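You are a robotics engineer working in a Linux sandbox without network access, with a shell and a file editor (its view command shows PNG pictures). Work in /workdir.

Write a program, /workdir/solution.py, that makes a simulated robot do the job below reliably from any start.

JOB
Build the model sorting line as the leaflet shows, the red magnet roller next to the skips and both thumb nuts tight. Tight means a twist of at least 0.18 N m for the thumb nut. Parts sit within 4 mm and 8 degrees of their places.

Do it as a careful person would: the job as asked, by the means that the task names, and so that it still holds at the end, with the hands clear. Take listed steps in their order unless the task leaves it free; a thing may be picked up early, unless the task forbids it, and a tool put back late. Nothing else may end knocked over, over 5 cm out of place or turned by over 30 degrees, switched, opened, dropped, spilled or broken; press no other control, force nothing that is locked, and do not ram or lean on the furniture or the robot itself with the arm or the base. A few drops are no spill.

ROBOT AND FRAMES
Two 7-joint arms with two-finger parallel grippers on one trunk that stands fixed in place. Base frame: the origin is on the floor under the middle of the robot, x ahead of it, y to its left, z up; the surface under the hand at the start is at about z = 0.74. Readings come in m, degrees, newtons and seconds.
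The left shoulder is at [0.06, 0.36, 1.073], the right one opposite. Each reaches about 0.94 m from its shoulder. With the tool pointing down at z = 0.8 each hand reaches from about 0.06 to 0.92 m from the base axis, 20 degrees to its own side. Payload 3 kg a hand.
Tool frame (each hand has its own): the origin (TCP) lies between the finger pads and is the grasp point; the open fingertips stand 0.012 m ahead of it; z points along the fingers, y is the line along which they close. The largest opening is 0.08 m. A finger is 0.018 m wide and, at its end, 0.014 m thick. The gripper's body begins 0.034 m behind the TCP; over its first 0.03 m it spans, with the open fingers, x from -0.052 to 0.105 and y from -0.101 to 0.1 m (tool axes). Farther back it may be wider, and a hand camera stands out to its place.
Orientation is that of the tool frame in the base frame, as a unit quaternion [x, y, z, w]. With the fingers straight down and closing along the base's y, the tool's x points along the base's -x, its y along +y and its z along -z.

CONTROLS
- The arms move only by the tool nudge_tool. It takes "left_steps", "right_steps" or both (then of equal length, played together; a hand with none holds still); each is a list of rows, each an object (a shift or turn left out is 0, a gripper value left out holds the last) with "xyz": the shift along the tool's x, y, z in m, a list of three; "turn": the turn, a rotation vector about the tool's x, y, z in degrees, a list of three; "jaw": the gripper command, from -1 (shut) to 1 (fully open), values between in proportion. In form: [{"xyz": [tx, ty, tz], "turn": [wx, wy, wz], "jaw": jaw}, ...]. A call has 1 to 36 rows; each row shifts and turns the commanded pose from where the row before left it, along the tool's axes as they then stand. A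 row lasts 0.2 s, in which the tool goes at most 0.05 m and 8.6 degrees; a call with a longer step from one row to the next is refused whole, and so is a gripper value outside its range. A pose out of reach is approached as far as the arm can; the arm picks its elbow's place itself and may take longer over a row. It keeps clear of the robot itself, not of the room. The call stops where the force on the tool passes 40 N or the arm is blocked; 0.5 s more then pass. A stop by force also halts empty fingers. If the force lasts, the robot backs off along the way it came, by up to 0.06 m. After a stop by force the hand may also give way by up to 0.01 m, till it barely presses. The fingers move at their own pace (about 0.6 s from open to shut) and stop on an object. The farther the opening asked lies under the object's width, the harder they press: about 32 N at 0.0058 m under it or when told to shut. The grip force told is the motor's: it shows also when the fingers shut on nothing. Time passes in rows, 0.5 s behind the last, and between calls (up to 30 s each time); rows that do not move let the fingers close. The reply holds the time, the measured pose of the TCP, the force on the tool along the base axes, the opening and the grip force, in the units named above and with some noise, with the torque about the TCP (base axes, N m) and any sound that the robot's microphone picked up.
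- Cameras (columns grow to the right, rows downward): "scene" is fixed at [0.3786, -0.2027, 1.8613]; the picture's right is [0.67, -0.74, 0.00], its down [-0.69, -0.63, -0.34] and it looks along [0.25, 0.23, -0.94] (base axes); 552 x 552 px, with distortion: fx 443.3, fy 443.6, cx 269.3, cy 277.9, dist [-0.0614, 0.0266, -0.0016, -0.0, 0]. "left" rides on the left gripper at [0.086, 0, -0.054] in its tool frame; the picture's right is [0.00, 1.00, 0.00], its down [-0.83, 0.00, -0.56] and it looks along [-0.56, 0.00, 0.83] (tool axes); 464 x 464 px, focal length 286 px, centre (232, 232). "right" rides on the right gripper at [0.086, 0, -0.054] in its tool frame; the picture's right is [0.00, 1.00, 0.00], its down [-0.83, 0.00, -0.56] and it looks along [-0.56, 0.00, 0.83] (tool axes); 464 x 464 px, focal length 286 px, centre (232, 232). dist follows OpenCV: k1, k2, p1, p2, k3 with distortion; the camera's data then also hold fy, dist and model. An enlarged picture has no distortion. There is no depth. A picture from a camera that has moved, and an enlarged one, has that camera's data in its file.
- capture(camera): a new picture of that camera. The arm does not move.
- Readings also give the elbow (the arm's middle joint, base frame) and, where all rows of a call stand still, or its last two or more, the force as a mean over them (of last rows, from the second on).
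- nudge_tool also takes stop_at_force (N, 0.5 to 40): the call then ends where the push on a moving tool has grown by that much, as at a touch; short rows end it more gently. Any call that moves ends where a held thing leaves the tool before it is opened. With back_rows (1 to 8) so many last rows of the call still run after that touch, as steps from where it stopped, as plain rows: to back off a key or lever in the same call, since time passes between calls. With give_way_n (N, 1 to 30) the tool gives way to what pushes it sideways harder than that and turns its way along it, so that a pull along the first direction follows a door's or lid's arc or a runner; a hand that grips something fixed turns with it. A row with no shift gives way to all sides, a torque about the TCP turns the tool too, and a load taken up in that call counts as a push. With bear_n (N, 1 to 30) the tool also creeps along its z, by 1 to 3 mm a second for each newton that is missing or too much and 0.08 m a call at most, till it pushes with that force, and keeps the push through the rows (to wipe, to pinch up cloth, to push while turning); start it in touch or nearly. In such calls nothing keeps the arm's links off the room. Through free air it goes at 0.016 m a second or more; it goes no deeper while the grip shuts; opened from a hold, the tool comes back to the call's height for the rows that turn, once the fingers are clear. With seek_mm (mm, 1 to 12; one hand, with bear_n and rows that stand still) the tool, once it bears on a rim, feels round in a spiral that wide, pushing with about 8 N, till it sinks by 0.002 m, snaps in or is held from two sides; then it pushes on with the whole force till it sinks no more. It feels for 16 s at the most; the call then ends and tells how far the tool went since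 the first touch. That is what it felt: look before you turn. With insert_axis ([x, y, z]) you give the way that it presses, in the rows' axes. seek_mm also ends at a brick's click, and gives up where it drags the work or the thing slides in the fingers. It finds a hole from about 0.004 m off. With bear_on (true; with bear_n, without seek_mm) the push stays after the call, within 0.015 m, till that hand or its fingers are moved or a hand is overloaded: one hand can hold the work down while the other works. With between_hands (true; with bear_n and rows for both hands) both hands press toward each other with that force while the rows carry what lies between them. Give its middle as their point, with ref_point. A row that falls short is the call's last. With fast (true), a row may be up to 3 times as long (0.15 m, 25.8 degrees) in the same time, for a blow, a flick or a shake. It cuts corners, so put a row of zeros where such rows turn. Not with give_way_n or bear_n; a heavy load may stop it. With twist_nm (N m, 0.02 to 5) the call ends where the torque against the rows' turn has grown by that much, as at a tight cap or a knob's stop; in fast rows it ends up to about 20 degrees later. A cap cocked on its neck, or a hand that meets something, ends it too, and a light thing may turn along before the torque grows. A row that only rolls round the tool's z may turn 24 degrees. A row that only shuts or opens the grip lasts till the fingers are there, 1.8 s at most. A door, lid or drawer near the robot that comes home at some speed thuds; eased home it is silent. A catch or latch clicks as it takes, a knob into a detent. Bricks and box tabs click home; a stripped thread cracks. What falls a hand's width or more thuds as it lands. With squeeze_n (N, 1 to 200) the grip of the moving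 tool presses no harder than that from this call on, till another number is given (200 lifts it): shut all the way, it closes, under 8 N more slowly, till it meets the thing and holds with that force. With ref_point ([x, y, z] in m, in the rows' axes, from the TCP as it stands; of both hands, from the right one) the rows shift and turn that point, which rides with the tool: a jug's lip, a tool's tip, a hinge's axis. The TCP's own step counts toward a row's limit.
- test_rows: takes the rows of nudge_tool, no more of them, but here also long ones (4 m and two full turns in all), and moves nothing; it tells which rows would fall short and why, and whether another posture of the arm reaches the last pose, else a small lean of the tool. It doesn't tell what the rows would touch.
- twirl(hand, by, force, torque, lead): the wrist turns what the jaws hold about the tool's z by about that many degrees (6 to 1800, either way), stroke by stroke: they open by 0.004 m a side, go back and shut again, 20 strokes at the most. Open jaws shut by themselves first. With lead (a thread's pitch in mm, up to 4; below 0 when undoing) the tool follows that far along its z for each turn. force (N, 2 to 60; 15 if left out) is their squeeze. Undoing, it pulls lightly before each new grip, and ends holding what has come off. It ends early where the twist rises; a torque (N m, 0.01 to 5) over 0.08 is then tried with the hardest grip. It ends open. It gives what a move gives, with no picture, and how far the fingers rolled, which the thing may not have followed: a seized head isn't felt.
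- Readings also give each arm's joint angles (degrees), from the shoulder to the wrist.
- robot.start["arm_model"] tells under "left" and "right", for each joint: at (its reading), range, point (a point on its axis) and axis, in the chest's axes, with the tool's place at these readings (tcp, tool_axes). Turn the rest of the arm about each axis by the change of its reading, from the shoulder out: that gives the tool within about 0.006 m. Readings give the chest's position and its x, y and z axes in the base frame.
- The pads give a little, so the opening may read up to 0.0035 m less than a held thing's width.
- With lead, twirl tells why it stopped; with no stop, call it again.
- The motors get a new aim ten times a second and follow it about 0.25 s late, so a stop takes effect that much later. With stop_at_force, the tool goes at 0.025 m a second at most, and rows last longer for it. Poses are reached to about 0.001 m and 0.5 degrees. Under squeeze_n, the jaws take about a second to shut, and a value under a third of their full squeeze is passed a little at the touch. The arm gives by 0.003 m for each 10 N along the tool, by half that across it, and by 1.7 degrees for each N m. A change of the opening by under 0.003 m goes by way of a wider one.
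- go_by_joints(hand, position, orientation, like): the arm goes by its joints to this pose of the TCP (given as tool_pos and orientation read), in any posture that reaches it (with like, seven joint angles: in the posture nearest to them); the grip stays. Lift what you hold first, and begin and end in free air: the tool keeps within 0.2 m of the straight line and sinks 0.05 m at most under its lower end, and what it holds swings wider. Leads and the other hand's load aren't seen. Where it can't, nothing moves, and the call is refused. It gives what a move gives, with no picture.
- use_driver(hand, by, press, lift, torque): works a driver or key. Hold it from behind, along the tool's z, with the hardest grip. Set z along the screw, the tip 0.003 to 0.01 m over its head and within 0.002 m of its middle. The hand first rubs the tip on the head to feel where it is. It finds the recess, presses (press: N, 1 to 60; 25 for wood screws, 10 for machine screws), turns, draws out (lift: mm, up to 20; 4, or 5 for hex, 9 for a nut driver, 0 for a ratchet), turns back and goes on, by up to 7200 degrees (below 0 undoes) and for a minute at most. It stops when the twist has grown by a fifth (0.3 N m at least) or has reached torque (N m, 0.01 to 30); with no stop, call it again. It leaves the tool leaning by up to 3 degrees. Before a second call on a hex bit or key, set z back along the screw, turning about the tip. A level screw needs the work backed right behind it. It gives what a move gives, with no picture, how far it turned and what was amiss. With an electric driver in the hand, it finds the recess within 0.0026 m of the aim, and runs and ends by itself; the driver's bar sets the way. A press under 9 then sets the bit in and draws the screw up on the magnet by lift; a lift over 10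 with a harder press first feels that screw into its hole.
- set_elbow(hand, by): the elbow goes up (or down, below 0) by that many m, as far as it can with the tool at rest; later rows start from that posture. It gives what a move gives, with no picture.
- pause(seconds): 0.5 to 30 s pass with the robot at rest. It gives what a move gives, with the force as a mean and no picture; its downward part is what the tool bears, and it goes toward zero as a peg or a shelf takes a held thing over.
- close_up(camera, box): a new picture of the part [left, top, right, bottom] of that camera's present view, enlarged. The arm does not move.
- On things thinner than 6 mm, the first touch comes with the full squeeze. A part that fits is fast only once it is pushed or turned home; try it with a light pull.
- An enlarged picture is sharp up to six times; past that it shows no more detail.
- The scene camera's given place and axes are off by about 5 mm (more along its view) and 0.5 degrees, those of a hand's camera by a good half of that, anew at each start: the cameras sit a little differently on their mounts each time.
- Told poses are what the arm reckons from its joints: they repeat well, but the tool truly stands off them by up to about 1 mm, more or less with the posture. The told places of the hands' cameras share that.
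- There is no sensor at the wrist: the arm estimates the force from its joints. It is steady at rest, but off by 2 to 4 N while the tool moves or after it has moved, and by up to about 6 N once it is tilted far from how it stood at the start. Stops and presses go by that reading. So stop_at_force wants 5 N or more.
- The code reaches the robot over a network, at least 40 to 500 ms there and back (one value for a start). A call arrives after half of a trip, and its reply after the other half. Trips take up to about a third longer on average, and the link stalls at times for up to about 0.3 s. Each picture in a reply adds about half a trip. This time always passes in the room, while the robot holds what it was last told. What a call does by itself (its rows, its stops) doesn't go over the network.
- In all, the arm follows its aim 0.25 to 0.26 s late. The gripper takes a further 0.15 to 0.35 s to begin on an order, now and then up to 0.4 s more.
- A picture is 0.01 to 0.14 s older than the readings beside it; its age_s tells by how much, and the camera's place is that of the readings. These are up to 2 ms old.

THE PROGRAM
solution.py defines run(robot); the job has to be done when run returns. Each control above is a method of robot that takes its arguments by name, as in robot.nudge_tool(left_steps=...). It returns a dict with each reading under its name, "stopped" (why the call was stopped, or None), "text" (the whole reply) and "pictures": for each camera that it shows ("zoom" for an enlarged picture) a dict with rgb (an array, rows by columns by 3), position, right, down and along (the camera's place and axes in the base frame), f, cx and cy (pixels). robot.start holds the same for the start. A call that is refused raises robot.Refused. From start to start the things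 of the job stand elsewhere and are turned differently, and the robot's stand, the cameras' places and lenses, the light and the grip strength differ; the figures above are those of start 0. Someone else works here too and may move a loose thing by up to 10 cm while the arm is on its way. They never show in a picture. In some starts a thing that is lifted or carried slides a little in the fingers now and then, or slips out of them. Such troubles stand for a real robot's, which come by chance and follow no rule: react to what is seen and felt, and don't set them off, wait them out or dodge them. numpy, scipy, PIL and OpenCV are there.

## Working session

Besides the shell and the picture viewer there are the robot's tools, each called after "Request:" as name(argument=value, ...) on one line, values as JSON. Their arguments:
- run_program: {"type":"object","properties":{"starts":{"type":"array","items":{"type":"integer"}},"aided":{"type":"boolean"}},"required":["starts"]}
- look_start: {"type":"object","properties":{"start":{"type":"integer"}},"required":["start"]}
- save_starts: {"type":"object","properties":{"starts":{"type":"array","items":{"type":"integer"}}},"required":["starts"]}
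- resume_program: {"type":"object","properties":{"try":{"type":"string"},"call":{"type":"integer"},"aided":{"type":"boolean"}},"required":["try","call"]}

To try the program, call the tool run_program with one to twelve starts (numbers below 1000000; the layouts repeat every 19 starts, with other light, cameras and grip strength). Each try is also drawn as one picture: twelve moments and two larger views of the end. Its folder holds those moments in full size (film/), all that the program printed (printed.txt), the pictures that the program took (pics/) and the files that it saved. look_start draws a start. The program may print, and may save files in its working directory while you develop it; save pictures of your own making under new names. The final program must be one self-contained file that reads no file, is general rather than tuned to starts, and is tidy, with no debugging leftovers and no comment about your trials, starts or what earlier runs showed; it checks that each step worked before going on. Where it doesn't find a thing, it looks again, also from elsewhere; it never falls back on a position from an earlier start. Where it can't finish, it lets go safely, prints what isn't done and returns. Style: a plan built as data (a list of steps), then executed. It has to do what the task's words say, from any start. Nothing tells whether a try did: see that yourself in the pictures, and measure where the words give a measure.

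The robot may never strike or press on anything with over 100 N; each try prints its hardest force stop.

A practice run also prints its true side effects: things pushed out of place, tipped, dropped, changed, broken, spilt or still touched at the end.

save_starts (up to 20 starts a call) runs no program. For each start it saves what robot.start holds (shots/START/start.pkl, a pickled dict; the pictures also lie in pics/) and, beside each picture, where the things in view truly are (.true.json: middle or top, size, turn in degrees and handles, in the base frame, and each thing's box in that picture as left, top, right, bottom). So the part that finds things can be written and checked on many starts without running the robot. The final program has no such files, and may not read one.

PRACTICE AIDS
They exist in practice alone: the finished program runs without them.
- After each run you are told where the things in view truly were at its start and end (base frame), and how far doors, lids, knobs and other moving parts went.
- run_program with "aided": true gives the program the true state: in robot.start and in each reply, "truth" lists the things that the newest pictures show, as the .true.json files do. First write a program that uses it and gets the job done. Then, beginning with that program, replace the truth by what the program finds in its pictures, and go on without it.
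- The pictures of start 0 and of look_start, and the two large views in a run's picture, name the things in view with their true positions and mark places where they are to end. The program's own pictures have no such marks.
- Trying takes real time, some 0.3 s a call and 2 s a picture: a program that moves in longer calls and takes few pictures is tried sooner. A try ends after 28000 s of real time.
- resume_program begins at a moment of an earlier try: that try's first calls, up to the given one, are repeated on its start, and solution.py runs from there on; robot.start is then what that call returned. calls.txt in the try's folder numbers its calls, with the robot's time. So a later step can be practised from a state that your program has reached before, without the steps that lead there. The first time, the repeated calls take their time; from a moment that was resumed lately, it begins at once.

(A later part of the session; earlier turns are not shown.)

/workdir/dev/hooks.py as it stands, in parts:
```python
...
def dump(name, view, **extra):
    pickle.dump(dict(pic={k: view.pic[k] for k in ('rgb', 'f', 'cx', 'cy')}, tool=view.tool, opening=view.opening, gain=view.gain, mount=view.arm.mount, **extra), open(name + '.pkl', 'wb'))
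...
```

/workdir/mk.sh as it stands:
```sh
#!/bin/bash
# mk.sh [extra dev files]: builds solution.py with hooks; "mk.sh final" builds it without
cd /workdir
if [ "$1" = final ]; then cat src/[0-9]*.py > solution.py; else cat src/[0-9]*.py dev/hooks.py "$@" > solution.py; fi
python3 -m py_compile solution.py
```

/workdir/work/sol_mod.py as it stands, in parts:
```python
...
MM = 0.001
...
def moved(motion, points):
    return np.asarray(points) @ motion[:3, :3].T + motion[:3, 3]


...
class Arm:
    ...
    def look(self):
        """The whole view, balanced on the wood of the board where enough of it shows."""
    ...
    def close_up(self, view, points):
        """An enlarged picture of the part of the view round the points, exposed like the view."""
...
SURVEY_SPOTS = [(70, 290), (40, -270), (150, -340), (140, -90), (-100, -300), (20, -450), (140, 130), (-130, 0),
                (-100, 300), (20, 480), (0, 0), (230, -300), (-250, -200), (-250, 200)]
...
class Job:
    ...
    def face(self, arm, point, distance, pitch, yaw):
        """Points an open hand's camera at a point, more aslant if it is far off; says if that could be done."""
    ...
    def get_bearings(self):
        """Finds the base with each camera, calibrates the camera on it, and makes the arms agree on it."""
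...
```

Request:
run_program(starts=[5])

```text
start 5: the program ran to its end; ended at 178 s after 78 calls; force stops 0; side effects: none; picture: runs/007_start5/film.png
truly, at the start (base frame, m): side frame middle [0.722, 0.275, 0.779], turned -90.0 degrees; pillar middle [0.765, -0.31, 0.79], turned -90.0 degrees; green skip middle [0.68, -0.235, 0.768], turned -90.0 degrees; side frame middle [0.778, 0.275, 0.779], turned -90.0 degrees; pillar middle [0.765, -0.37, 0.79], turned -90.0 degrees; yellow skip middle [0.68, -0.31, 0.768], turned -90.0 degrees; roller middle [0.625, 0.354, 0.762], turned -90.0 degrees; roller middle [0.625, 0.274, 0.762], turned -90.0 degrees; roller middle [0.625, 0.234, 0.762], turned -90.0 degrees; roller middle [0.625, 0.194, 0.762], turned -90.0 degrees; magnet roller middle [0.625, 0.314, 0.762], turned -90.0 degrees; feed chute middle [0.842, -0.31, 0.79], turned -171.0 degrees; camera bridge middle [0.645, -0.377, 0.767], turned -90.0 degrees; thumb nut middle [0.543, -0.225, 0.756], turned -151.0 degrees; thumb nut middle [0.541, -0.288, 0.756], turned -35.0 degrees; orange t-shirt middle [0.604, 0.557, 0.77], its own corners (two of the hem, then the upper outer ends) [[0.636, 0.568, 0.748], [0.61, 0.575, 0.741], [0.546, 0.643, 0.741], [0.631, 0.457, 0.742]], the middle of its top edge [0.56, 0.54, 0.742], 22% lying open
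truly, at the end (base frame, m): side frame middle [0.722, 0.275, 0.779], turned -90.0 degrees; pillar middle [0.765, -0.31, 0.79], turned -90.0 degrees; green skip middle [0.68, -0.235, 0.768], turned -90.0 degrees; side frame middle [0.778, 0.275, 0.779], turned -90.0 degrees; pillar middle [0.765, -0.37, 0.79], turned -90.0 degrees; yellow skip middle [0.68, -0.31, 0.768], turned -90.0 degrees; roller middle [0.625, 0.354, 0.762], turned -90.0 degrees; roller middle [0.625, 0.274, 0.762], turned -90.0 degrees; roller middle [0.625, 0.234, 0.762], turned -90.0 degrees; roller middle [0.625, 0.194, 0.762], turned -90.0 degrees; magnet roller middle [0.625, 0.314, 0.762], turned -90.0 degrees; feed chute middle [0.842, -0.31, 0.79], turned -171.0 degrees; camera bridge middle [0.645, -0.377, 0.767], turned -90.0 degrees; thumb nut middle [0.543, -0.225, 0.756], turned -151.0 degrees; thumb nut middle [0.541, -0.288, 0.756], turned -35.0 degrees; red napkin middle [0.634, -0.55, 0.752], its own corners [[0.665, -0.577, 0.741], [0.621, -0.624, 0.761], [0.582, -0.586, 0.752], [0.709, -0.47, 0.741]], 33% lying open
[7] right mount [ 2.81  0.95 -0.9  -0.17 -0.03  0.46] base [599.75 -16.74 763.44  -0.    -0.    -0.12] 0.95
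[14] left mount [ 0.52  1.62 -1.72  0.13  0.08  0.01] base [600.28 -17.11 764.03   0.     0.     0.16] 0.94
[25] scan left 7.8s 9 pics +side frame [178.36 293.43  14.79] tilt 0; +side frame [122.32 293.11  14.72] tilt 0; +black roller [ 25.56 211.8   -2.3 ] tilt 0; +black roller [ 25.12 251.83  -1.47] tilt 1; +black roller [ 24.37 371.72  -1.26] tilt 2; +black roller [ 24.87 291.89  -1.39] tilt 1
[35] scan right 8.4s 8 pics +thumb nut [ -58.16 -271.38   -2.52] tilt 177; +yellow skip [  80.83 -293.53    4.01] tilt 0; +green skip [  81.38 -216.57    3.9 ] tilt 91; +pillar [ 164.9  -353.21   28.02] tilt 0; +pillar [ 164.67 -293.37   28.21] tilt 0
[38] scan right 3.4s 2 pics +feed chute [ 243.67 -293.65   25.27] tilt 0
[42] scan right 3.2s 3 pics ?green skip [  81.38 -216.57    3.9 ] tilt 91; +pillar [ 165.55 -293.15   41.72] tilt 0
[48] scan right 3.9s 5 pics +thumb nut [ -57.33 -209.68   -5.07] tilt 116; +green skip [  81.43 -218.5     3.56] tilt 1
[54] scan left 1.0s 2 pics +red magnet roller [ 23.31 332.12  -1.32] tilt 1
[71] scan right 3.3s 5 pics ?pillar [ 164.9  -353.21   28.02] tilt 0; ?green skip [  81.43 -218.5     3.56] tilt 1
[75] scan right 3.4s 3 pics ?thumb nut [ -58.16 -271.38   -2.52] tilt 177
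[78] lacking {'green skip': 1, 'pillar': 1, 'camera bridge': 1, 'thumb nut': 1}
[78] END cpu 47 real 209
```

```bash
cd /workdir; cat > dev/mj.py <<'E'
import sys,cv2,numpy as np,os
cols=int(sys.argv[1]); sc=float(sys.argv[2]); ims=[]
for f in sys.argv[3:]:
    im=cv2.imread(f); im=cv2.resize(im,None,fx=sc,fy=sc,interpolation=cv2.INTER_AREA if sc<1 else cv2.INTER_CUBIC)
    cv2.putText(im,os.path.basename(f)[:-4],(2,12),0,.45,(255,0,0),1); ims.append(im)
while len(ims)%cols: ims.append(np.zeros_like(ims[0]))
cv2.imwrite('/workdir/work/a.png',np.vstack([np.hstack(ims[i:i+cols]) for i in range(0,len(ims),cols)]))
E
cd runs/007_start5/dbg; ls *.jpg | wc -l; python3 /workdir/dev/mj.py 7 0.6 $(ls *.jpg | head -35)
```

```text
39
```

View /workdir/work/a.png

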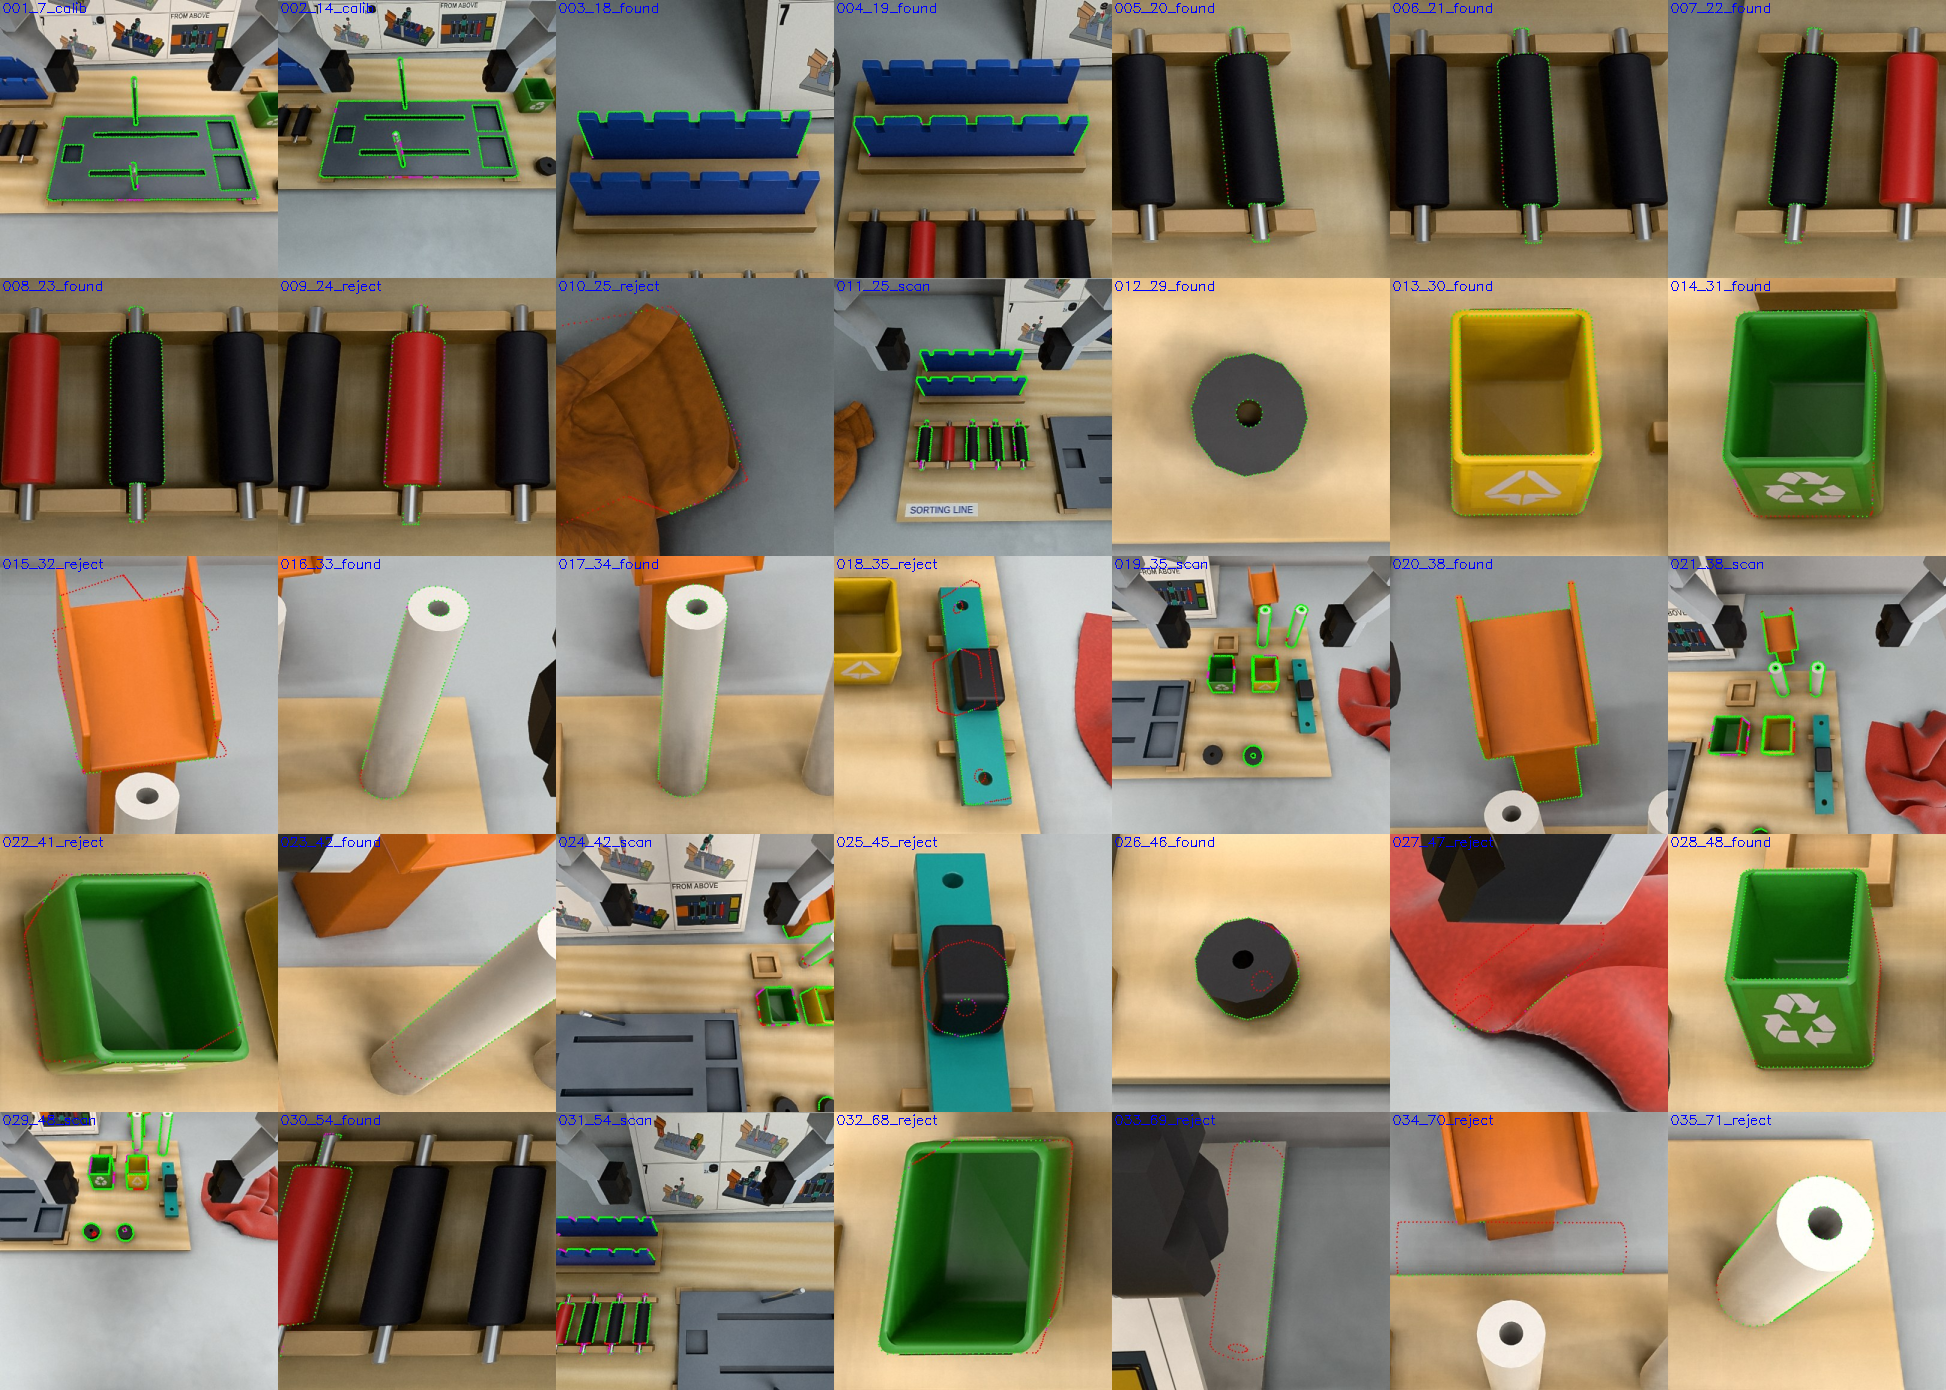

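```bash
cd /workdir; cat > dev/r_data.py <<'E'
def dev_run(robot):
    job = Job(robot); job.get_bearings(); b = job.bench; out = []
    for k, (x, y) in enumerate(SURVEY_SPOTS[:5]):
        point = moved(b.base, np.array([x, y, 0]) * MM); arm = job.arms[int(y > 50)]
        if not job.face(arm, np.r_[point[:2], job.level + 0.015], 0.3, 12, 0): continue
        v = arm.look(); tiles = []
        for r in range(3):
            for c in range(3):
                bx = [c * 154, r * 154, c * 154 + 156, r * 154 + 156]
                p = robot.close_up(camera=arm.name, box=bx)['pictures']['zoom']
                tiles.append((bx, {q: p[q] for q in ('rgb', 'f', 'cx', 'cy')}))
        out.append(dict(hand=arm.name, pic={q: v.pic[q] for q in ('rgb', 'f', 'cx', 'cy')}, tiles=tiles, tool=arm.tool, opening=arm.opening, mount=arm.mount, gain=arm.gain))
    pickle.dump(dict(base=b.base, stations=out), open('data.pkl', 'wb'))
E
./mk.sh dev/r_data.py
```

```text
(no output)
```

Request:
run_program(starts=[0,1,2,10,11,12,13,17])

```text
start 0: the program ran to its end; ended at 72 s after 71 calls; force stops 0; side effects: none; picture: runs/008_start0/film.png
truly, at the start (base frame, m): side frame middle [0.722, 0.325, 0.779], turned -90.0 degrees; pillar middle [0.765, -0.26, 0.79], turned -90.0 degrees; green skip middle [0.68, -0.193, 0.768], turned 91.0 degrees; side frame middle [0.778, 0.325, 0.779], turned -90.0 degrees; pillar middle [0.765, -0.32, 0.79], turned -90.0 degrees; yellow skip middle [0.647, -0.358, 0.768], turned -176.0 degrees; roller middle [0.625, 0.405, 0.762], turned -90.0 degrees; roller middle [0.625, 0.325, 0.762], turned -90.0 degrees; roller middle [0.625, 0.285, 0.762], turned -90.0 degrees; roller middle [0.625, 0.245, 0.762], turned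 -90.0 degrees; magnet roller middle [0.625, 0.365, 0.762], turned -90.0 degrees; feed chute middle [0.758, 0.041, 0.798], turned 164.0 degrees; camera bridge middle [0.824, -0.392, 0.756], turned 5.0 degrees; thumb nut middle [0.574, -0.193, 0.756], turned 26.0 degrees; thumb nut middle [0.5, -0.279, 0.749], turned 27.0 degrees; sorting line base middle [0.6, 0.033, 0.809], turned -90.0 degrees
truly, at the end (base frame, m): side frame middle [0.722, 0.325, 0.779], turned -90.0 degrees; pillar middle [0.765, -0.26, 0.79], turned -90.0 degrees; green skip middle [0.68, -0.193, 0.768], turned 91.0 degrees; side frame middle [0.778, 0.325, 0.779], turned -90.0 degrees; pillar middle [0.765, -0.32, 0.79], turned -90.0 degrees; yellow skip middle [0.647, -0.358, 0.768], turned -176.0 degrees; roller middle [0.625, 0.405, 0.762], turned -90.0 degrees; roller middle [0.625, 0.325, 0.762], turned -90.0 degrees; roller middle [0.625, 0.285, 0.762], turned -90.0 degrees; roller middle [0.625, 0.245, 0.762], turned -90.0 degrees; magnet roller middle [0.625, 0.365, 0.762], turned -90.0 degrees; feed chute middle [0.758, 0.041, 0.798], turned 164.0 degrees; camera bridge middle [0.824, -0.392, 0.756], turned 5.0 degrees; thumb nut middle [0.574, -0.193, 0.756], turned 26.0 degrees; thumb nut middle [0.5, -0.279, 0.749], turned 27.0 degrees; orange t-shirt middle [0.604, 0.607, 0.77], its own corners (two of the hem, then the upper outer ends) [[0.636, 0.618, 0.748], [0.61, 0.625, 0.741], [0.545, 0.693, 0.741], [0.631, 0.507, 0.742]], the middle of its top edge [0.56, 0.59, 0.742], 22% lying open
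[7] right mount [ 1.2  -0.83 -4.42 -0.12 -0.03  0.17] base [599.66  33.58 763.25   0.01  -0.01  -0.04] 0.96
[14] left mount [-1.8  -1.06  0.99 -0.03  0.07  0.37] base [599.21  32.51 763.7    0.     0.     0.18] 0.94
[26] END cpu 5 real 96

start 1: the program ran to its end; ended at 68 s after 71 calls; force stops 0; side effects: none; picture: runs/008_start1/film.png
truly, at the start (base frame, m): side frame middle [0.722, 0.375, 0.779], turned -90.0 degrees; pillar middle [0.765, -0.21, 0.79], turned -90.0 degrees; green skip middle [0.68, -0.135, 0.768], turned -90.0 degrees; side frame middle [0.778, 0.375, 0.779], turned -90.0 degrees; pillar middle [0.765, -0.27, 0.79], turned -90.0 degrees; yellow skip middle [0.68, -0.21, 0.768], turned -90.0 degrees; roller middle [0.625, 0.454, 0.762], turned -90.0 degrees; roller middle [0.625, 0.374, 0.762], turned -90.0 degrees; roller middle [0.625, 0.334, 0.762], turned -90.0 degrees; roller middle [0.625, 0.294, 0.762], turned -90.0 degrees; magnet roller middle [0.625, 0.414, 0.762], turned -90.0 degrees; feed chute middle [0.602, -0.136, 0.798], turned 70.0 degrees; camera bridge middle [0.832, -0.294, 0.755], turned -173.0 degrees; thumb nut middle [0.513, -0.178, 0.756], turned -88.0 degrees; thumb nut middle [0.61, -0.237, 0.756], turned 32.0 degrees; sorting line base middle [0.6, 0.083, 0.809], turned -90.0 degrees
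truly, at the end (base frame, m): side frame middle [0.722, 0.375, 0.779], turned -90.0 degrees; pillar middle [0.765, -0.21, 0.79], turned -90.0 degrees; green skip middle [0.68, -0.135, 0.768], turned -90.0 degrees; side frame middle [0.778, 0.375, 0.779], turned -90.0 degrees; pillar middle [0.765, -0.27, 0.79], turned -90.0 degrees; yellow skip middle [0.68, -0.21, 0.768], turned -90.0 degrees; roller middle [0.625, 0.454, 0.762], turned -90.0 degrees; roller middle [0.625, 0.374, 0.762], turned -90.0 degrees; roller middle [0.625, 0.334, 0.762], turned -90.0 degrees; roller middle [0.625, 0.294, 0.762], turned -90.0 degrees; magnet roller middle [0.625, 0.414, 0.762], turned -90.0 degrees; feed chute middle [0.602, -0.136, 0.798], turned 70.0 degrees; camera bridge middle [0.832, -0.294, 0.755], turned -173.0 degrees; thumb nut middle [0.513, -0.178, 0.756], turned -88.0 degrees; thumb nut middle [0.61, -0.237, 0.756], turned 32.0 degrees; orange t-shirt middle [0.604, 0.657, 0.77], its own corners (two of the hem, then the upper outer ends) [[0.636, 0.668, 0.748], [0.61, 0.675, 0.741], [0.546, 0.743, 0.741], [0.631, 0.557, 0.742]], the middle of its top edge [0.56, 0.64, 0.742], 22% lying open
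[7] right mount [ 0.34  2.35 -4.1   0.1   0.23  0.04] base [599.75  83.32 763.16   0.    -0.    -0.  ] 0.94
[14] left mount [-2.21 -2.26  1.19 -0.05 -0.01  0.03] base [600.36  83.17 763.45   0.01   0.01   0.05] 0.93
[26] END cpu 6 real 94

start 2: the program ran to its end; ended at 80 s after 71 calls; force stops 0; side effects: none; picture: runs/008_start2/film.png
truly, at the start (base frame, m): side frame middle [0.772, 0.275, 0.779], turned -90.0 degrees; pillar middle [0.815, -0.31, 0.79], turned -90.0 degrees; green skip middle [0.73, -0.235, 0.768], turned -90.0 degrees; side frame middle [0.828, 0.275, 0.779], turned -90.0 degrees; pillar middle [0.815, -0.37, 0.79], turned -90.0 degrees; yellow skip middle [0.708, -0.31, 0.768], turned -61.0 degrees; roller middle [0.675, 0.354, 0.762], turned -90.0 degrees; roller middle [0.675, 0.274, 0.762], turned -90.0 degrees; roller middle [0.675, 0.234, 0.762], turned -90.0 degrees; roller middle [0.675, 0.194, 0.762], turned -90.0 degrees; magnet roller middle [0.675, 0.314, 0.762], turned -90.0 degrees; feed chute middle [0.905, -0.326, 0.79], turned -85.0 degrees; camera bridge middle [0.601, -0.386, 0.764], turned -95.0 degrees; thumb nut middle [0.561, -0.214, 0.756], turned -144.0 degrees; thumb nut middle [0.613, -0.333, 0.756], turned 58.0 degrees; orange t-shirt middle [0.654, 0.557, 0.77], its own corners (two of the hem, then the upper outer ends) [[0.686, 0.568, 0.748], [0.66, 0.575, 0.741], [0.596, 0.643, 0.741], [0.681, 0.457, 0.742]], the middle of its top edge [0.61, 0.54, 0.742], 22% lying open
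truly, at the end (base frame, m): side frame middle [0.772, 0.275, 0.779], turned -90.0 degrees; pillar middle [0.815, -0.31, 0.79], turned -90.0 degrees; green skip middle [0.73, -0.235, 0.768], turned -90.0 degrees; side frame middle [0.828, 0.275, 0.779], turned -90.0 degrees; pillar middle [0.815, -0.37, 0.79], turned -90.0 degrees; yellow skip middle [0.708, -0.31, 0.768], turned -61.0 degrees; roller middle [0.675, 0.354, 0.762], turned -90.0 degrees; roller middle [0.675, 0.274, 0.762], turned -90.0 degrees; roller middle [0.675, 0.234, 0.762], turned -90.0 degrees; roller middle [0.675, 0.194, 0.762], turned -90.0 degrees; magnet roller middle [0.675, 0.314, 0.762], turned -90.0 degrees; feed chute middle [0.905, -0.326, 0.79], turned -85.0 degrees; camera bridge middle [0.601, -0.386, 0.764], turned -95.0 degrees; thumb nut middle [0.561, -0.214, 0.756], turned -144.0 degrees; thumb nut middle [0.613, -0.333, 0.756], turned 58.0 degrees; orange t-shirt middle [0.654, 0.557, 0.77], its own corners (two of the hem, then the upper outer ends) [[0.686, 0.568, 0.748], [0.66, 0.575, 0.741], [0.596, 0.643, 0.741], [0.681, 0.457, 0.742]], the middle of its top edge [0.61, 0.54, 0.742], 22% lying open
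[7] right mount [ 0.88 -2.6  -1.5   0.24  0.07 -0.05] base [654.69 -17.04 763.28  -0.07   0.18  -0.05] 0.45
[14] left mount [-0.66  0.16 -0.95  0.07 -0.36  0.11] base [649.92 -16.54 763.52   0.02  -0.     0.  ] 0.92
[26] END cpu 6 real 105

start 10: the program ran to its end; ended at 26 s after 11 calls; force stops 0; side effects: none; picture: runs/008_start10/film.png
truly, at the start (base frame, m): side frame middle [0.722, 0.325, 0.779], turned -90.0 degrees; pillar middle [0.765, -0.26, 0.79], turned -90.0 degrees; green skip middle [0.741, -0.082, 0.768], turned -74.0 degrees; side frame middle [0.778, 0.325, 0.779], turned -90.0 degrees; pillar middle [0.765, -0.32, 0.79], turned -90.0 degrees; yellow skip middle [0.667, -0.251, 0.768], turned 95.0 degrees; roller middle [0.625, 0.405, 0.762], turned -90.0 degrees; roller middle [0.625, 0.325, 0.762], turned -90.0 degrees; roller middle [0.625, 0.285, 0.762], turned -90.0 degrees; roller middle [0.625, 0.245, 0.762], turned -90.0 degrees; magnet roller middle [0.625, 0.365, 0.762], turned -90.0 degrees; feed chute middle [0.453, -0.234, 0.764], turned 178.0 degrees; camera bridge middle [0.533, -0.324, 0.763], turned 68.0 degrees; thumb nut middle [0.645, -0.199, 0.756], turned 178.0 degrees; thumb nut middle [0.6, -0.255, 0.756], turned -90.0 degrees; sorting line base middle [0.6, 0.033, 0.809], turned -90.0 degrees
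truly, at the end (base frame, m): side frame middle [0.722, 0.325, 0.779], turned -90.0 degrees; pillar middle [0.765, -0.26, 0.79], turned -90.0 degrees; green skip middle [0.741, -0.082, 0.768], turned -74.0 degrees; side frame middle [0.778, 0.325, 0.779], turned -90.0 degrees; pillar middle [0.765, -0.32, 0.79], turned -90.0 degrees; yellow skip middle [0.667, -0.251, 0.768], turned 95.0 degrees; roller middle [0.625, 0.405, 0.762], turned -90.0 degrees; roller middle [0.625, 0.325, 0.762], turned -90.0 degrees; roller middle [0.625, 0.285, 0.762], turned -90.0 degrees; roller middle [0.625, 0.245, 0.762], turned -90.0 degrees; magnet roller middle [0.625, 0.365, 0.762], turned -90.0 degrees; feed chute middle [0.453, -0.234, 0.764], turned 178.0 degrees; camera bridge middle [0.533, -0.324, 0.763], turned 68.0 degrees; thumb nut middle [0.645, -0.199, 0.756], turned 178.0 degrees; thumb nut middle [0.6, -0.255, 0.756], turned -90.0 degrees; orange t-shirt middle [0.604, 0.607, 0.77], its own corners (two of the hem, then the upper outer ends) [[0.636, 0.618, 0.748], [0.61, 0.625, 0.741], [0.545, 0.693, 0.741], [0.631, 0.507, 0.742]], the middle of its top edge [0.56, 0.59, 0.742], 22% lying open
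[11] SETBACK the base was not found
[11] Traceback (most recent call last):
  File "solution.py", line 1444, in run
    try: (globals().get('dev_run') or _run)(robot)
         ~~~~~~~~~~~~~~~~~~~~~~~~~~~~~~~~~~^^^^^^^
  File "solution.py", line 1448, in dev_run
    job = Job(robot); job.get_bearings(); b = job.bench; out = []
                      ~~~~~~~~~~~~~~~~^^
  File "solution.py", line 1219, in get_bearings
    raise Setback("the base was not found")
<run_path>.Setback: the base was not found

[11] END cpu 3 real 28

start 11: the program ran to its end; ended at 82 s after 72 calls; force stops 0; side effects: none; picture: runs/008_start11/film.png
truly, at the start (base frame, m): side frame middle [0.822, 0.225, 0.779], turned -90.0 degrees; pillar middle [0.865, -0.36, 0.79], turned -90.0 degrees; green skip middle [0.78, -0.285, 0.768], turned -90.0 degrees; side frame middle [0.878, 0.225, 0.779], turned -90.0 degrees; pillar middle [0.865, -0.42, 0.79], turned -90.0 degrees; yellow skip middle [0.768, -0.371, 0.768], turned -161.0 degrees; roller middle [0.725, 0.304, 0.762], turned -90.0 degrees; roller middle [0.725, 0.224, 0.762], turned -90.0 degrees; roller middle [0.725, 0.184, 0.762], turned -90.0 degrees; roller middle [0.725, 0.144, 0.762], turned -90.0 degrees; magnet roller middle [0.725, 0.264, 0.762], turned -90.0 degrees; feed chute middle [0.835, -0.149, 0.798], turned -63.0 degrees; camera bridge middle [0.913, -0.503, 0.756], turned 63.0 degrees; thumb nut middle [0.63, -0.279, 0.756], turned 28.0 degrees; thumb nut middle [0.6, -0.352, 0.751], turned -62.0 degrees; sorting line base middle [0.7, -0.067, 0.809], turned -90.0 degrees
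truly, at the end (base frame, m): side frame middle [0.822, 0.225, 0.779], turned -90.0 degrees; pillar middle [0.865, -0.36, 0.79], turned -90.0 degrees; green skip middle [0.78, -0.285, 0.768], turned -90.0 degrees; side frame middle [0.878, 0.225, 0.779], turned -90.0 degrees; pillar middle [0.865, -0.42, 0.79], turned -90.0 degrees; yellow skip middle [0.768, -0.371, 0.768], turned -161.0 degrees; roller middle [0.725, 0.304, 0.762], turned -90.0 degrees; roller middle [0.725, 0.224, 0.762], turned -90.0 degrees; roller middle [0.725, 0.184, 0.762], turned -90.0 degrees; roller middle [0.725, 0.144, 0.762], turned -90.0 degrees; magnet roller middle [0.725, 0.264, 0.762], turned -90.0 degrees; feed chute middle [0.835, -0.149, 0.798], turned -63.0 degrees; camera bridge middle [0.913, -0.503, 0.756], turned 63.0 degrees; thumb nut middle [0.63, -0.279, 0.756], turned 28.0 degrees; thumb nut middle [0.6, -0.352, 0.751], turned -62.0 degrees; red napkin middle [0.734, -0.6, 0.752], its own corners [[0.765, -0.627, 0.741], [0.721, -0.674, 0.761], [0.682, -0.636, 0.752], [0.809, -0.52, 0.741]], 33% lying open
[7] right mount [-3.85  3.17 -4.53  1.13  0.58 -0.1 ] base [703.85 -65.17 760.01   1.05   0.99   0.8 ] 0.46
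[15] left mount [-0.7  -0.56 -1.1  -0.17  0.24 -0.33] base [699.71 -66.62 763.02  -0.     0.     0.01] 0.93
[27] END cpu 5 real 99

start 12: the program ran to its end; ended at 65 s after 71 calls; force stops 0; side effects: none; picture: runs/008_start12/film.png
truly, at the start (base frame, m): side frame middle [0.722, 0.375, 0.779], turned -90.0 degrees; pillar middle [0.765, -0.21, 0.79], turned -90.0 degrees; green skip middle [0.674, -0.119, 0.768], turned -77.0 degrees; side frame middle [0.778, 0.375, 0.779], turned -90.0 degrees; pillar middle [0.765, -0.27, 0.79], turned -90.0 degrees; yellow skip middle [0.65, -0.239, 0.768], turned -107.0 degrees; roller middle [0.625, 0.454, 0.762], turned -90.0 degrees; roller middle [0.625, 0.374, 0.762], turned -90.0 degrees; roller middle [0.625, 0.334, 0.762], turned -90.0 degrees; roller middle [0.625, 0.294, 0.762], turned -90.0 degrees; magnet roller middle [0.625, 0.414, 0.762], turned -90.0 degrees; feed chute middle [0.739, 0.036, 0.798], turned 25.0 degrees; camera bridge middle [0.664, -0.346, 0.753], turned -85.0 degrees; thumb nut middle [0.53, -0.13, 0.756], turned -161.0 degrees; thumb nut middle [0.526, -0.23, 0.756], turned -153.0 degrees; red napkin middle [0.634, -0.45, 0.752], its own corners [[0.665, -0.477, 0.741], [0.621, -0.524, 0.761], [0.582, -0.486, 0.752], [0.71, -0.37, 0.741]], 33% lying open
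truly, at the end (base frame, m): side frame middle [0.722, 0.375, 0.779], turned -90.0 degrees; pillar middle [0.765, -0.21, 0.79], turned -90.0 degrees; green skip middle [0.674, -0.119, 0.768], turned -77.0 degrees; side frame middle [0.778, 0.375, 0.779], turned -90.0 degrees; pillar middle [0.765, -0.27, 0.79], turned -90.0 degrees; yellow skip middle [0.65, -0.239, 0.768], turned -107.0 degrees; roller middle [0.625, 0.454, 0.762], turned -90.0 degrees; roller middle [0.625, 0.374, 0.762], turned -90.0 degrees; roller middle [0.625, 0.334, 0.762], turned -90.0 degrees; roller middle [0.625, 0.294, 0.762], turned -90.0 degrees; magnet roller middle [0.625, 0.414, 0.762], turned -90.0 degrees; feed chute middle [0.739, 0.036, 0.798], turned 25.0 degrees; camera bridge middle [0.664, -0.346, 0.753], turned -85.0 degrees; thumb nut middle [0.53, -0.13, 0.756], turned -161.0 degrees; thumb nut middle [0.526, -0.23, 0.756], turned -153.0 degrees; orange t-shirt middle [0.604, 0.657, 0.77], its own corners (two of the hem, then the upper outer ends) [[0.636, 0.668, 0.748], [0.61, 0.675, 0.741], [0.546, 0.743, 0.741], [0.631, 0.557, 0.742]], the middle of its top edge [0.56, 0.64, 0.742], 22% lying open
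[7] right mount [-0.15  1.44 -2.86 -0.21  0.19  0.06] base [599.23  84.04 763.86   0.01  -0.01   0.06] 0.94
[14] left mount [2.06 1.32 3.14 0.15 0.01 0.16] base [599.9   83.29 763.33  -0.     0.     0.04] 0.91
[26] END cpu 5 real 88

start 13: the program ran to its end; ended at 68 s after 72 calls; force stops 0; side effects: none; picture: runs/008_start13/film.png
truly, at the start (base frame, m): side frame middle [0.772, 0.225, 0.779], turned -90.0 degrees; pillar middle [0.815, -0.36, 0.79], turned -90.0 degrees; green skip middle [0.73, -0.285, 0.768], turned -90.0 degrees; side frame middle [0.828, 0.225, 0.779], turned -90.0 degrees; pillar middle [0.815, -0.42, 0.79], turned -90.0 degrees; yellow skip middle [0.704, -0.351, 0.768], turned -7.0 degrees; roller middle [0.675, 0.305, 0.762], turned -90.0 degrees; roller middle [0.675, 0.225, 0.762], turned -90.0 degrees; roller middle [0.675, 0.185, 0.762], turned -90.0 degrees; roller middle [0.675, 0.145, 0.762], turned -90.0 degrees; magnet roller middle [0.675, 0.265, 0.762], turned -90.0 degrees; feed chute middle [0.828, -0.186, 0.798], turned -98.0 degrees; camera bridge middle [0.879, -0.422, 0.756], turned 10.0 degrees; thumb nut middle [0.551, -0.265, 0.749], turned -79.0 degrees; thumb nut middle [0.551, -0.367, 0.749], turned 9.0 degrees; sorting line base middle [0.65, -0.067, 0.809], turned -90.0 degrees
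truly, at the end (base frame, m): side frame middle [0.772, 0.225, 0.779], turned -90.0 degrees; pillar middle [0.815, -0.36, 0.79], turned -90.0 degrees; green skip middle [0.73, -0.285, 0.768], turned -90.0 degrees; side frame middle [0.828, 0.225, 0.779], turned -90.0 degrees; pillar middle [0.815, -0.42, 0.79], turned -90.0 degrees; yellow skip middle [0.704, -0.351, 0.768], turned -7.0 degrees; roller middle [0.675, 0.305, 0.762], turned -90.0 degrees; roller middle [0.675, 0.225, 0.762], turned -90.0 degrees; roller middle [0.675, 0.185, 0.762], turned -90.0 degrees; roller middle [0.675, 0.145, 0.762], turned -90.0 degrees; magnet roller middle [0.675, 0.265, 0.762], turned -90.0 degrees; feed chute middle [0.828, -0.186, 0.798], turned -98.0 degrees; camera bridge middle [0.879, -0.422, 0.756], turned 10.0 degrees; thumb nut middle [0.551, -0.265, 0.749], turned -79.0 degrees; thumb nut middle [0.551, -0.367, 0.749], turned 9.0 degrees; orange t-shirt middle [0.654, 0.507, 0.77], its own corners (two of the hem, then the upper outer ends) [[0.686, 0.518, 0.748], [0.66, 0.525, 0.741], [0.596, 0.593, 0.741], [0.681, 0.407, 0.742]], the middle of its top edge [0.61, 0.49, 0.742], 22% lying open
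[7] right mount [-1.43 -1.54 -2.33 -0.19  0.05  0.06] base [649.91 -66.28 763.44  -0.    -0.    -0.01] 0.98
[15] left mount [-0.54 -0.35  0.67  0.12  0.38  0.14] base [649.73 -66.29 763.77   0.     0.     0.08] 0.95
[27] END cpu 6 real 98

start 17: the program ran to its end; ended at 93 s after 73 calls; force stops 0; side effects: none; picture: runs/008_start17/film.png
truly, at the start (base frame, m): side frame middle [0.772, 0.225, 0.779], turned -90.0 degrees; pillar middle [0.815, -0.36, 0.79], turned -90.0 degrees; green skip middle [0.714, -0.291, 0.768], turned -135.0 degrees; side frame middle [0.828, 0.225, 0.779], turned -90.0 degrees; pillar middle [0.815, -0.42, 0.79], turned -90.0 degrees; yellow skip middle [0.73, -0.36, 0.768], turned -90.0 degrees; roller middle [0.675, 0.305, 0.762], turned -90.0 degrees; roller middle [0.675, 0.225, 0.762], turned -90.0 degrees; roller middle [0.675, 0.185, 0.762], turned -90.0 degrees; roller middle [0.675, 0.145, 0.762], turned -90.0 degrees; magnet roller middle [0.675, 0.265, 0.762], turned -90.0 degrees; feed chute middle [0.775, -0.089, 0.798], turned -98.0 degrees; camera bridge middle [0.899, -0.456, 0.755], turned -44.0 degrees; thumb nut middle [0.601, -0.344, 0.756], turned -23.0 degrees; orange t-shirt middle [0.654, 0.507, 0.77], its own corners (two of the hem, then the upper outer ends) [[0.686, 0.518, 0.748], [0.66, 0.525, 0.741], [0.596, 0.593, 0.741], [0.681, 0.407, 0.742]], the middle of its top edge [0.61, 0.49, 0.742], 22% lying open; red napkin middle [0.684, -0.599, 0.752], its own corners [[0.716, -0.626, 0.741], [0.672, -0.673, 0.761], [0.632, -0.636, 0.752], [0.76, -0.519, 0.741]], 33% lying open
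truly, at the end (base frame, m): side frame middle [0.772, 0.225, 0.779], turned -90.0 degrees; pillar middle [0.815, -0.36, 0.79], turned -90.0 degrees; green skip middle [0.714, -0.291, 0.768], turned -135.0 degrees; side frame middle [0.828, 0.225, 0.779], turned -90.0 degrees; pillar middle [0.815, -0.42, 0.79], turned -90.0 degrees; yellow skip middle [0.73, -0.36, 0.768], turned -90.0 degrees; roller middle [0.675, 0.305, 0.762], turned -90.0 degrees; roller middle [0.675, 0.225, 0.762], turned -90.0 degrees; roller middle [0.675, 0.185, 0.762], turned -90.0 degrees; roller middle [0.675, 0.145, 0.762], turned -90.0 degrees; magnet roller middle [0.675, 0.265, 0.762], turned -90.0 degrees; camera bridge middle [0.899, -0.456, 0.755], turned -44.0 degrees; thumb nut middle [0.567, -0.26, 0.756], turned 35.0 degrees; thumb nut middle [0.601, -0.344, 0.756], turned -23.0 degrees; orange t-shirt middle [0.654, 0.507, 0.77], its own corners (two of the hem, then the upper outer ends) [[0.686, 0.518, 0.748], [0.66, 0.525, 0.741], [0.596, 0.593, 0.741], [0.681, 0.407, 0.742]], the middle of its top edge [0.61, 0.49, 0.742], 22% lying open; red napkin middle [0.684, -0.599, 0.752], its own corners [[0.716, -0.626, 0.741], [0.672, -0.673, 0.761], [0.632, -0.636, 0.752], [0.76, -0.519, 0.741]], 33% lying open
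truly, parts that move: recycling station waste flap turns from 0 (shut) to 70 (open) degrees: -0 at the start, -0 to -0 on the way, -0 at the end
[8] right mount [-2.69  3.95 -2.64  1.04  0.05  1.18] base [650.77 -64.61 759.69  -0.35   1.26  -0.91] 0.41
[16] left mount [ 0.77  2.41 -7.78  0.06  0.45  0.02] base [649.33 -66.83 763.04  -0.05  -0.03   0.4 ] 0.96
[28] END cpu 5 real 109
```

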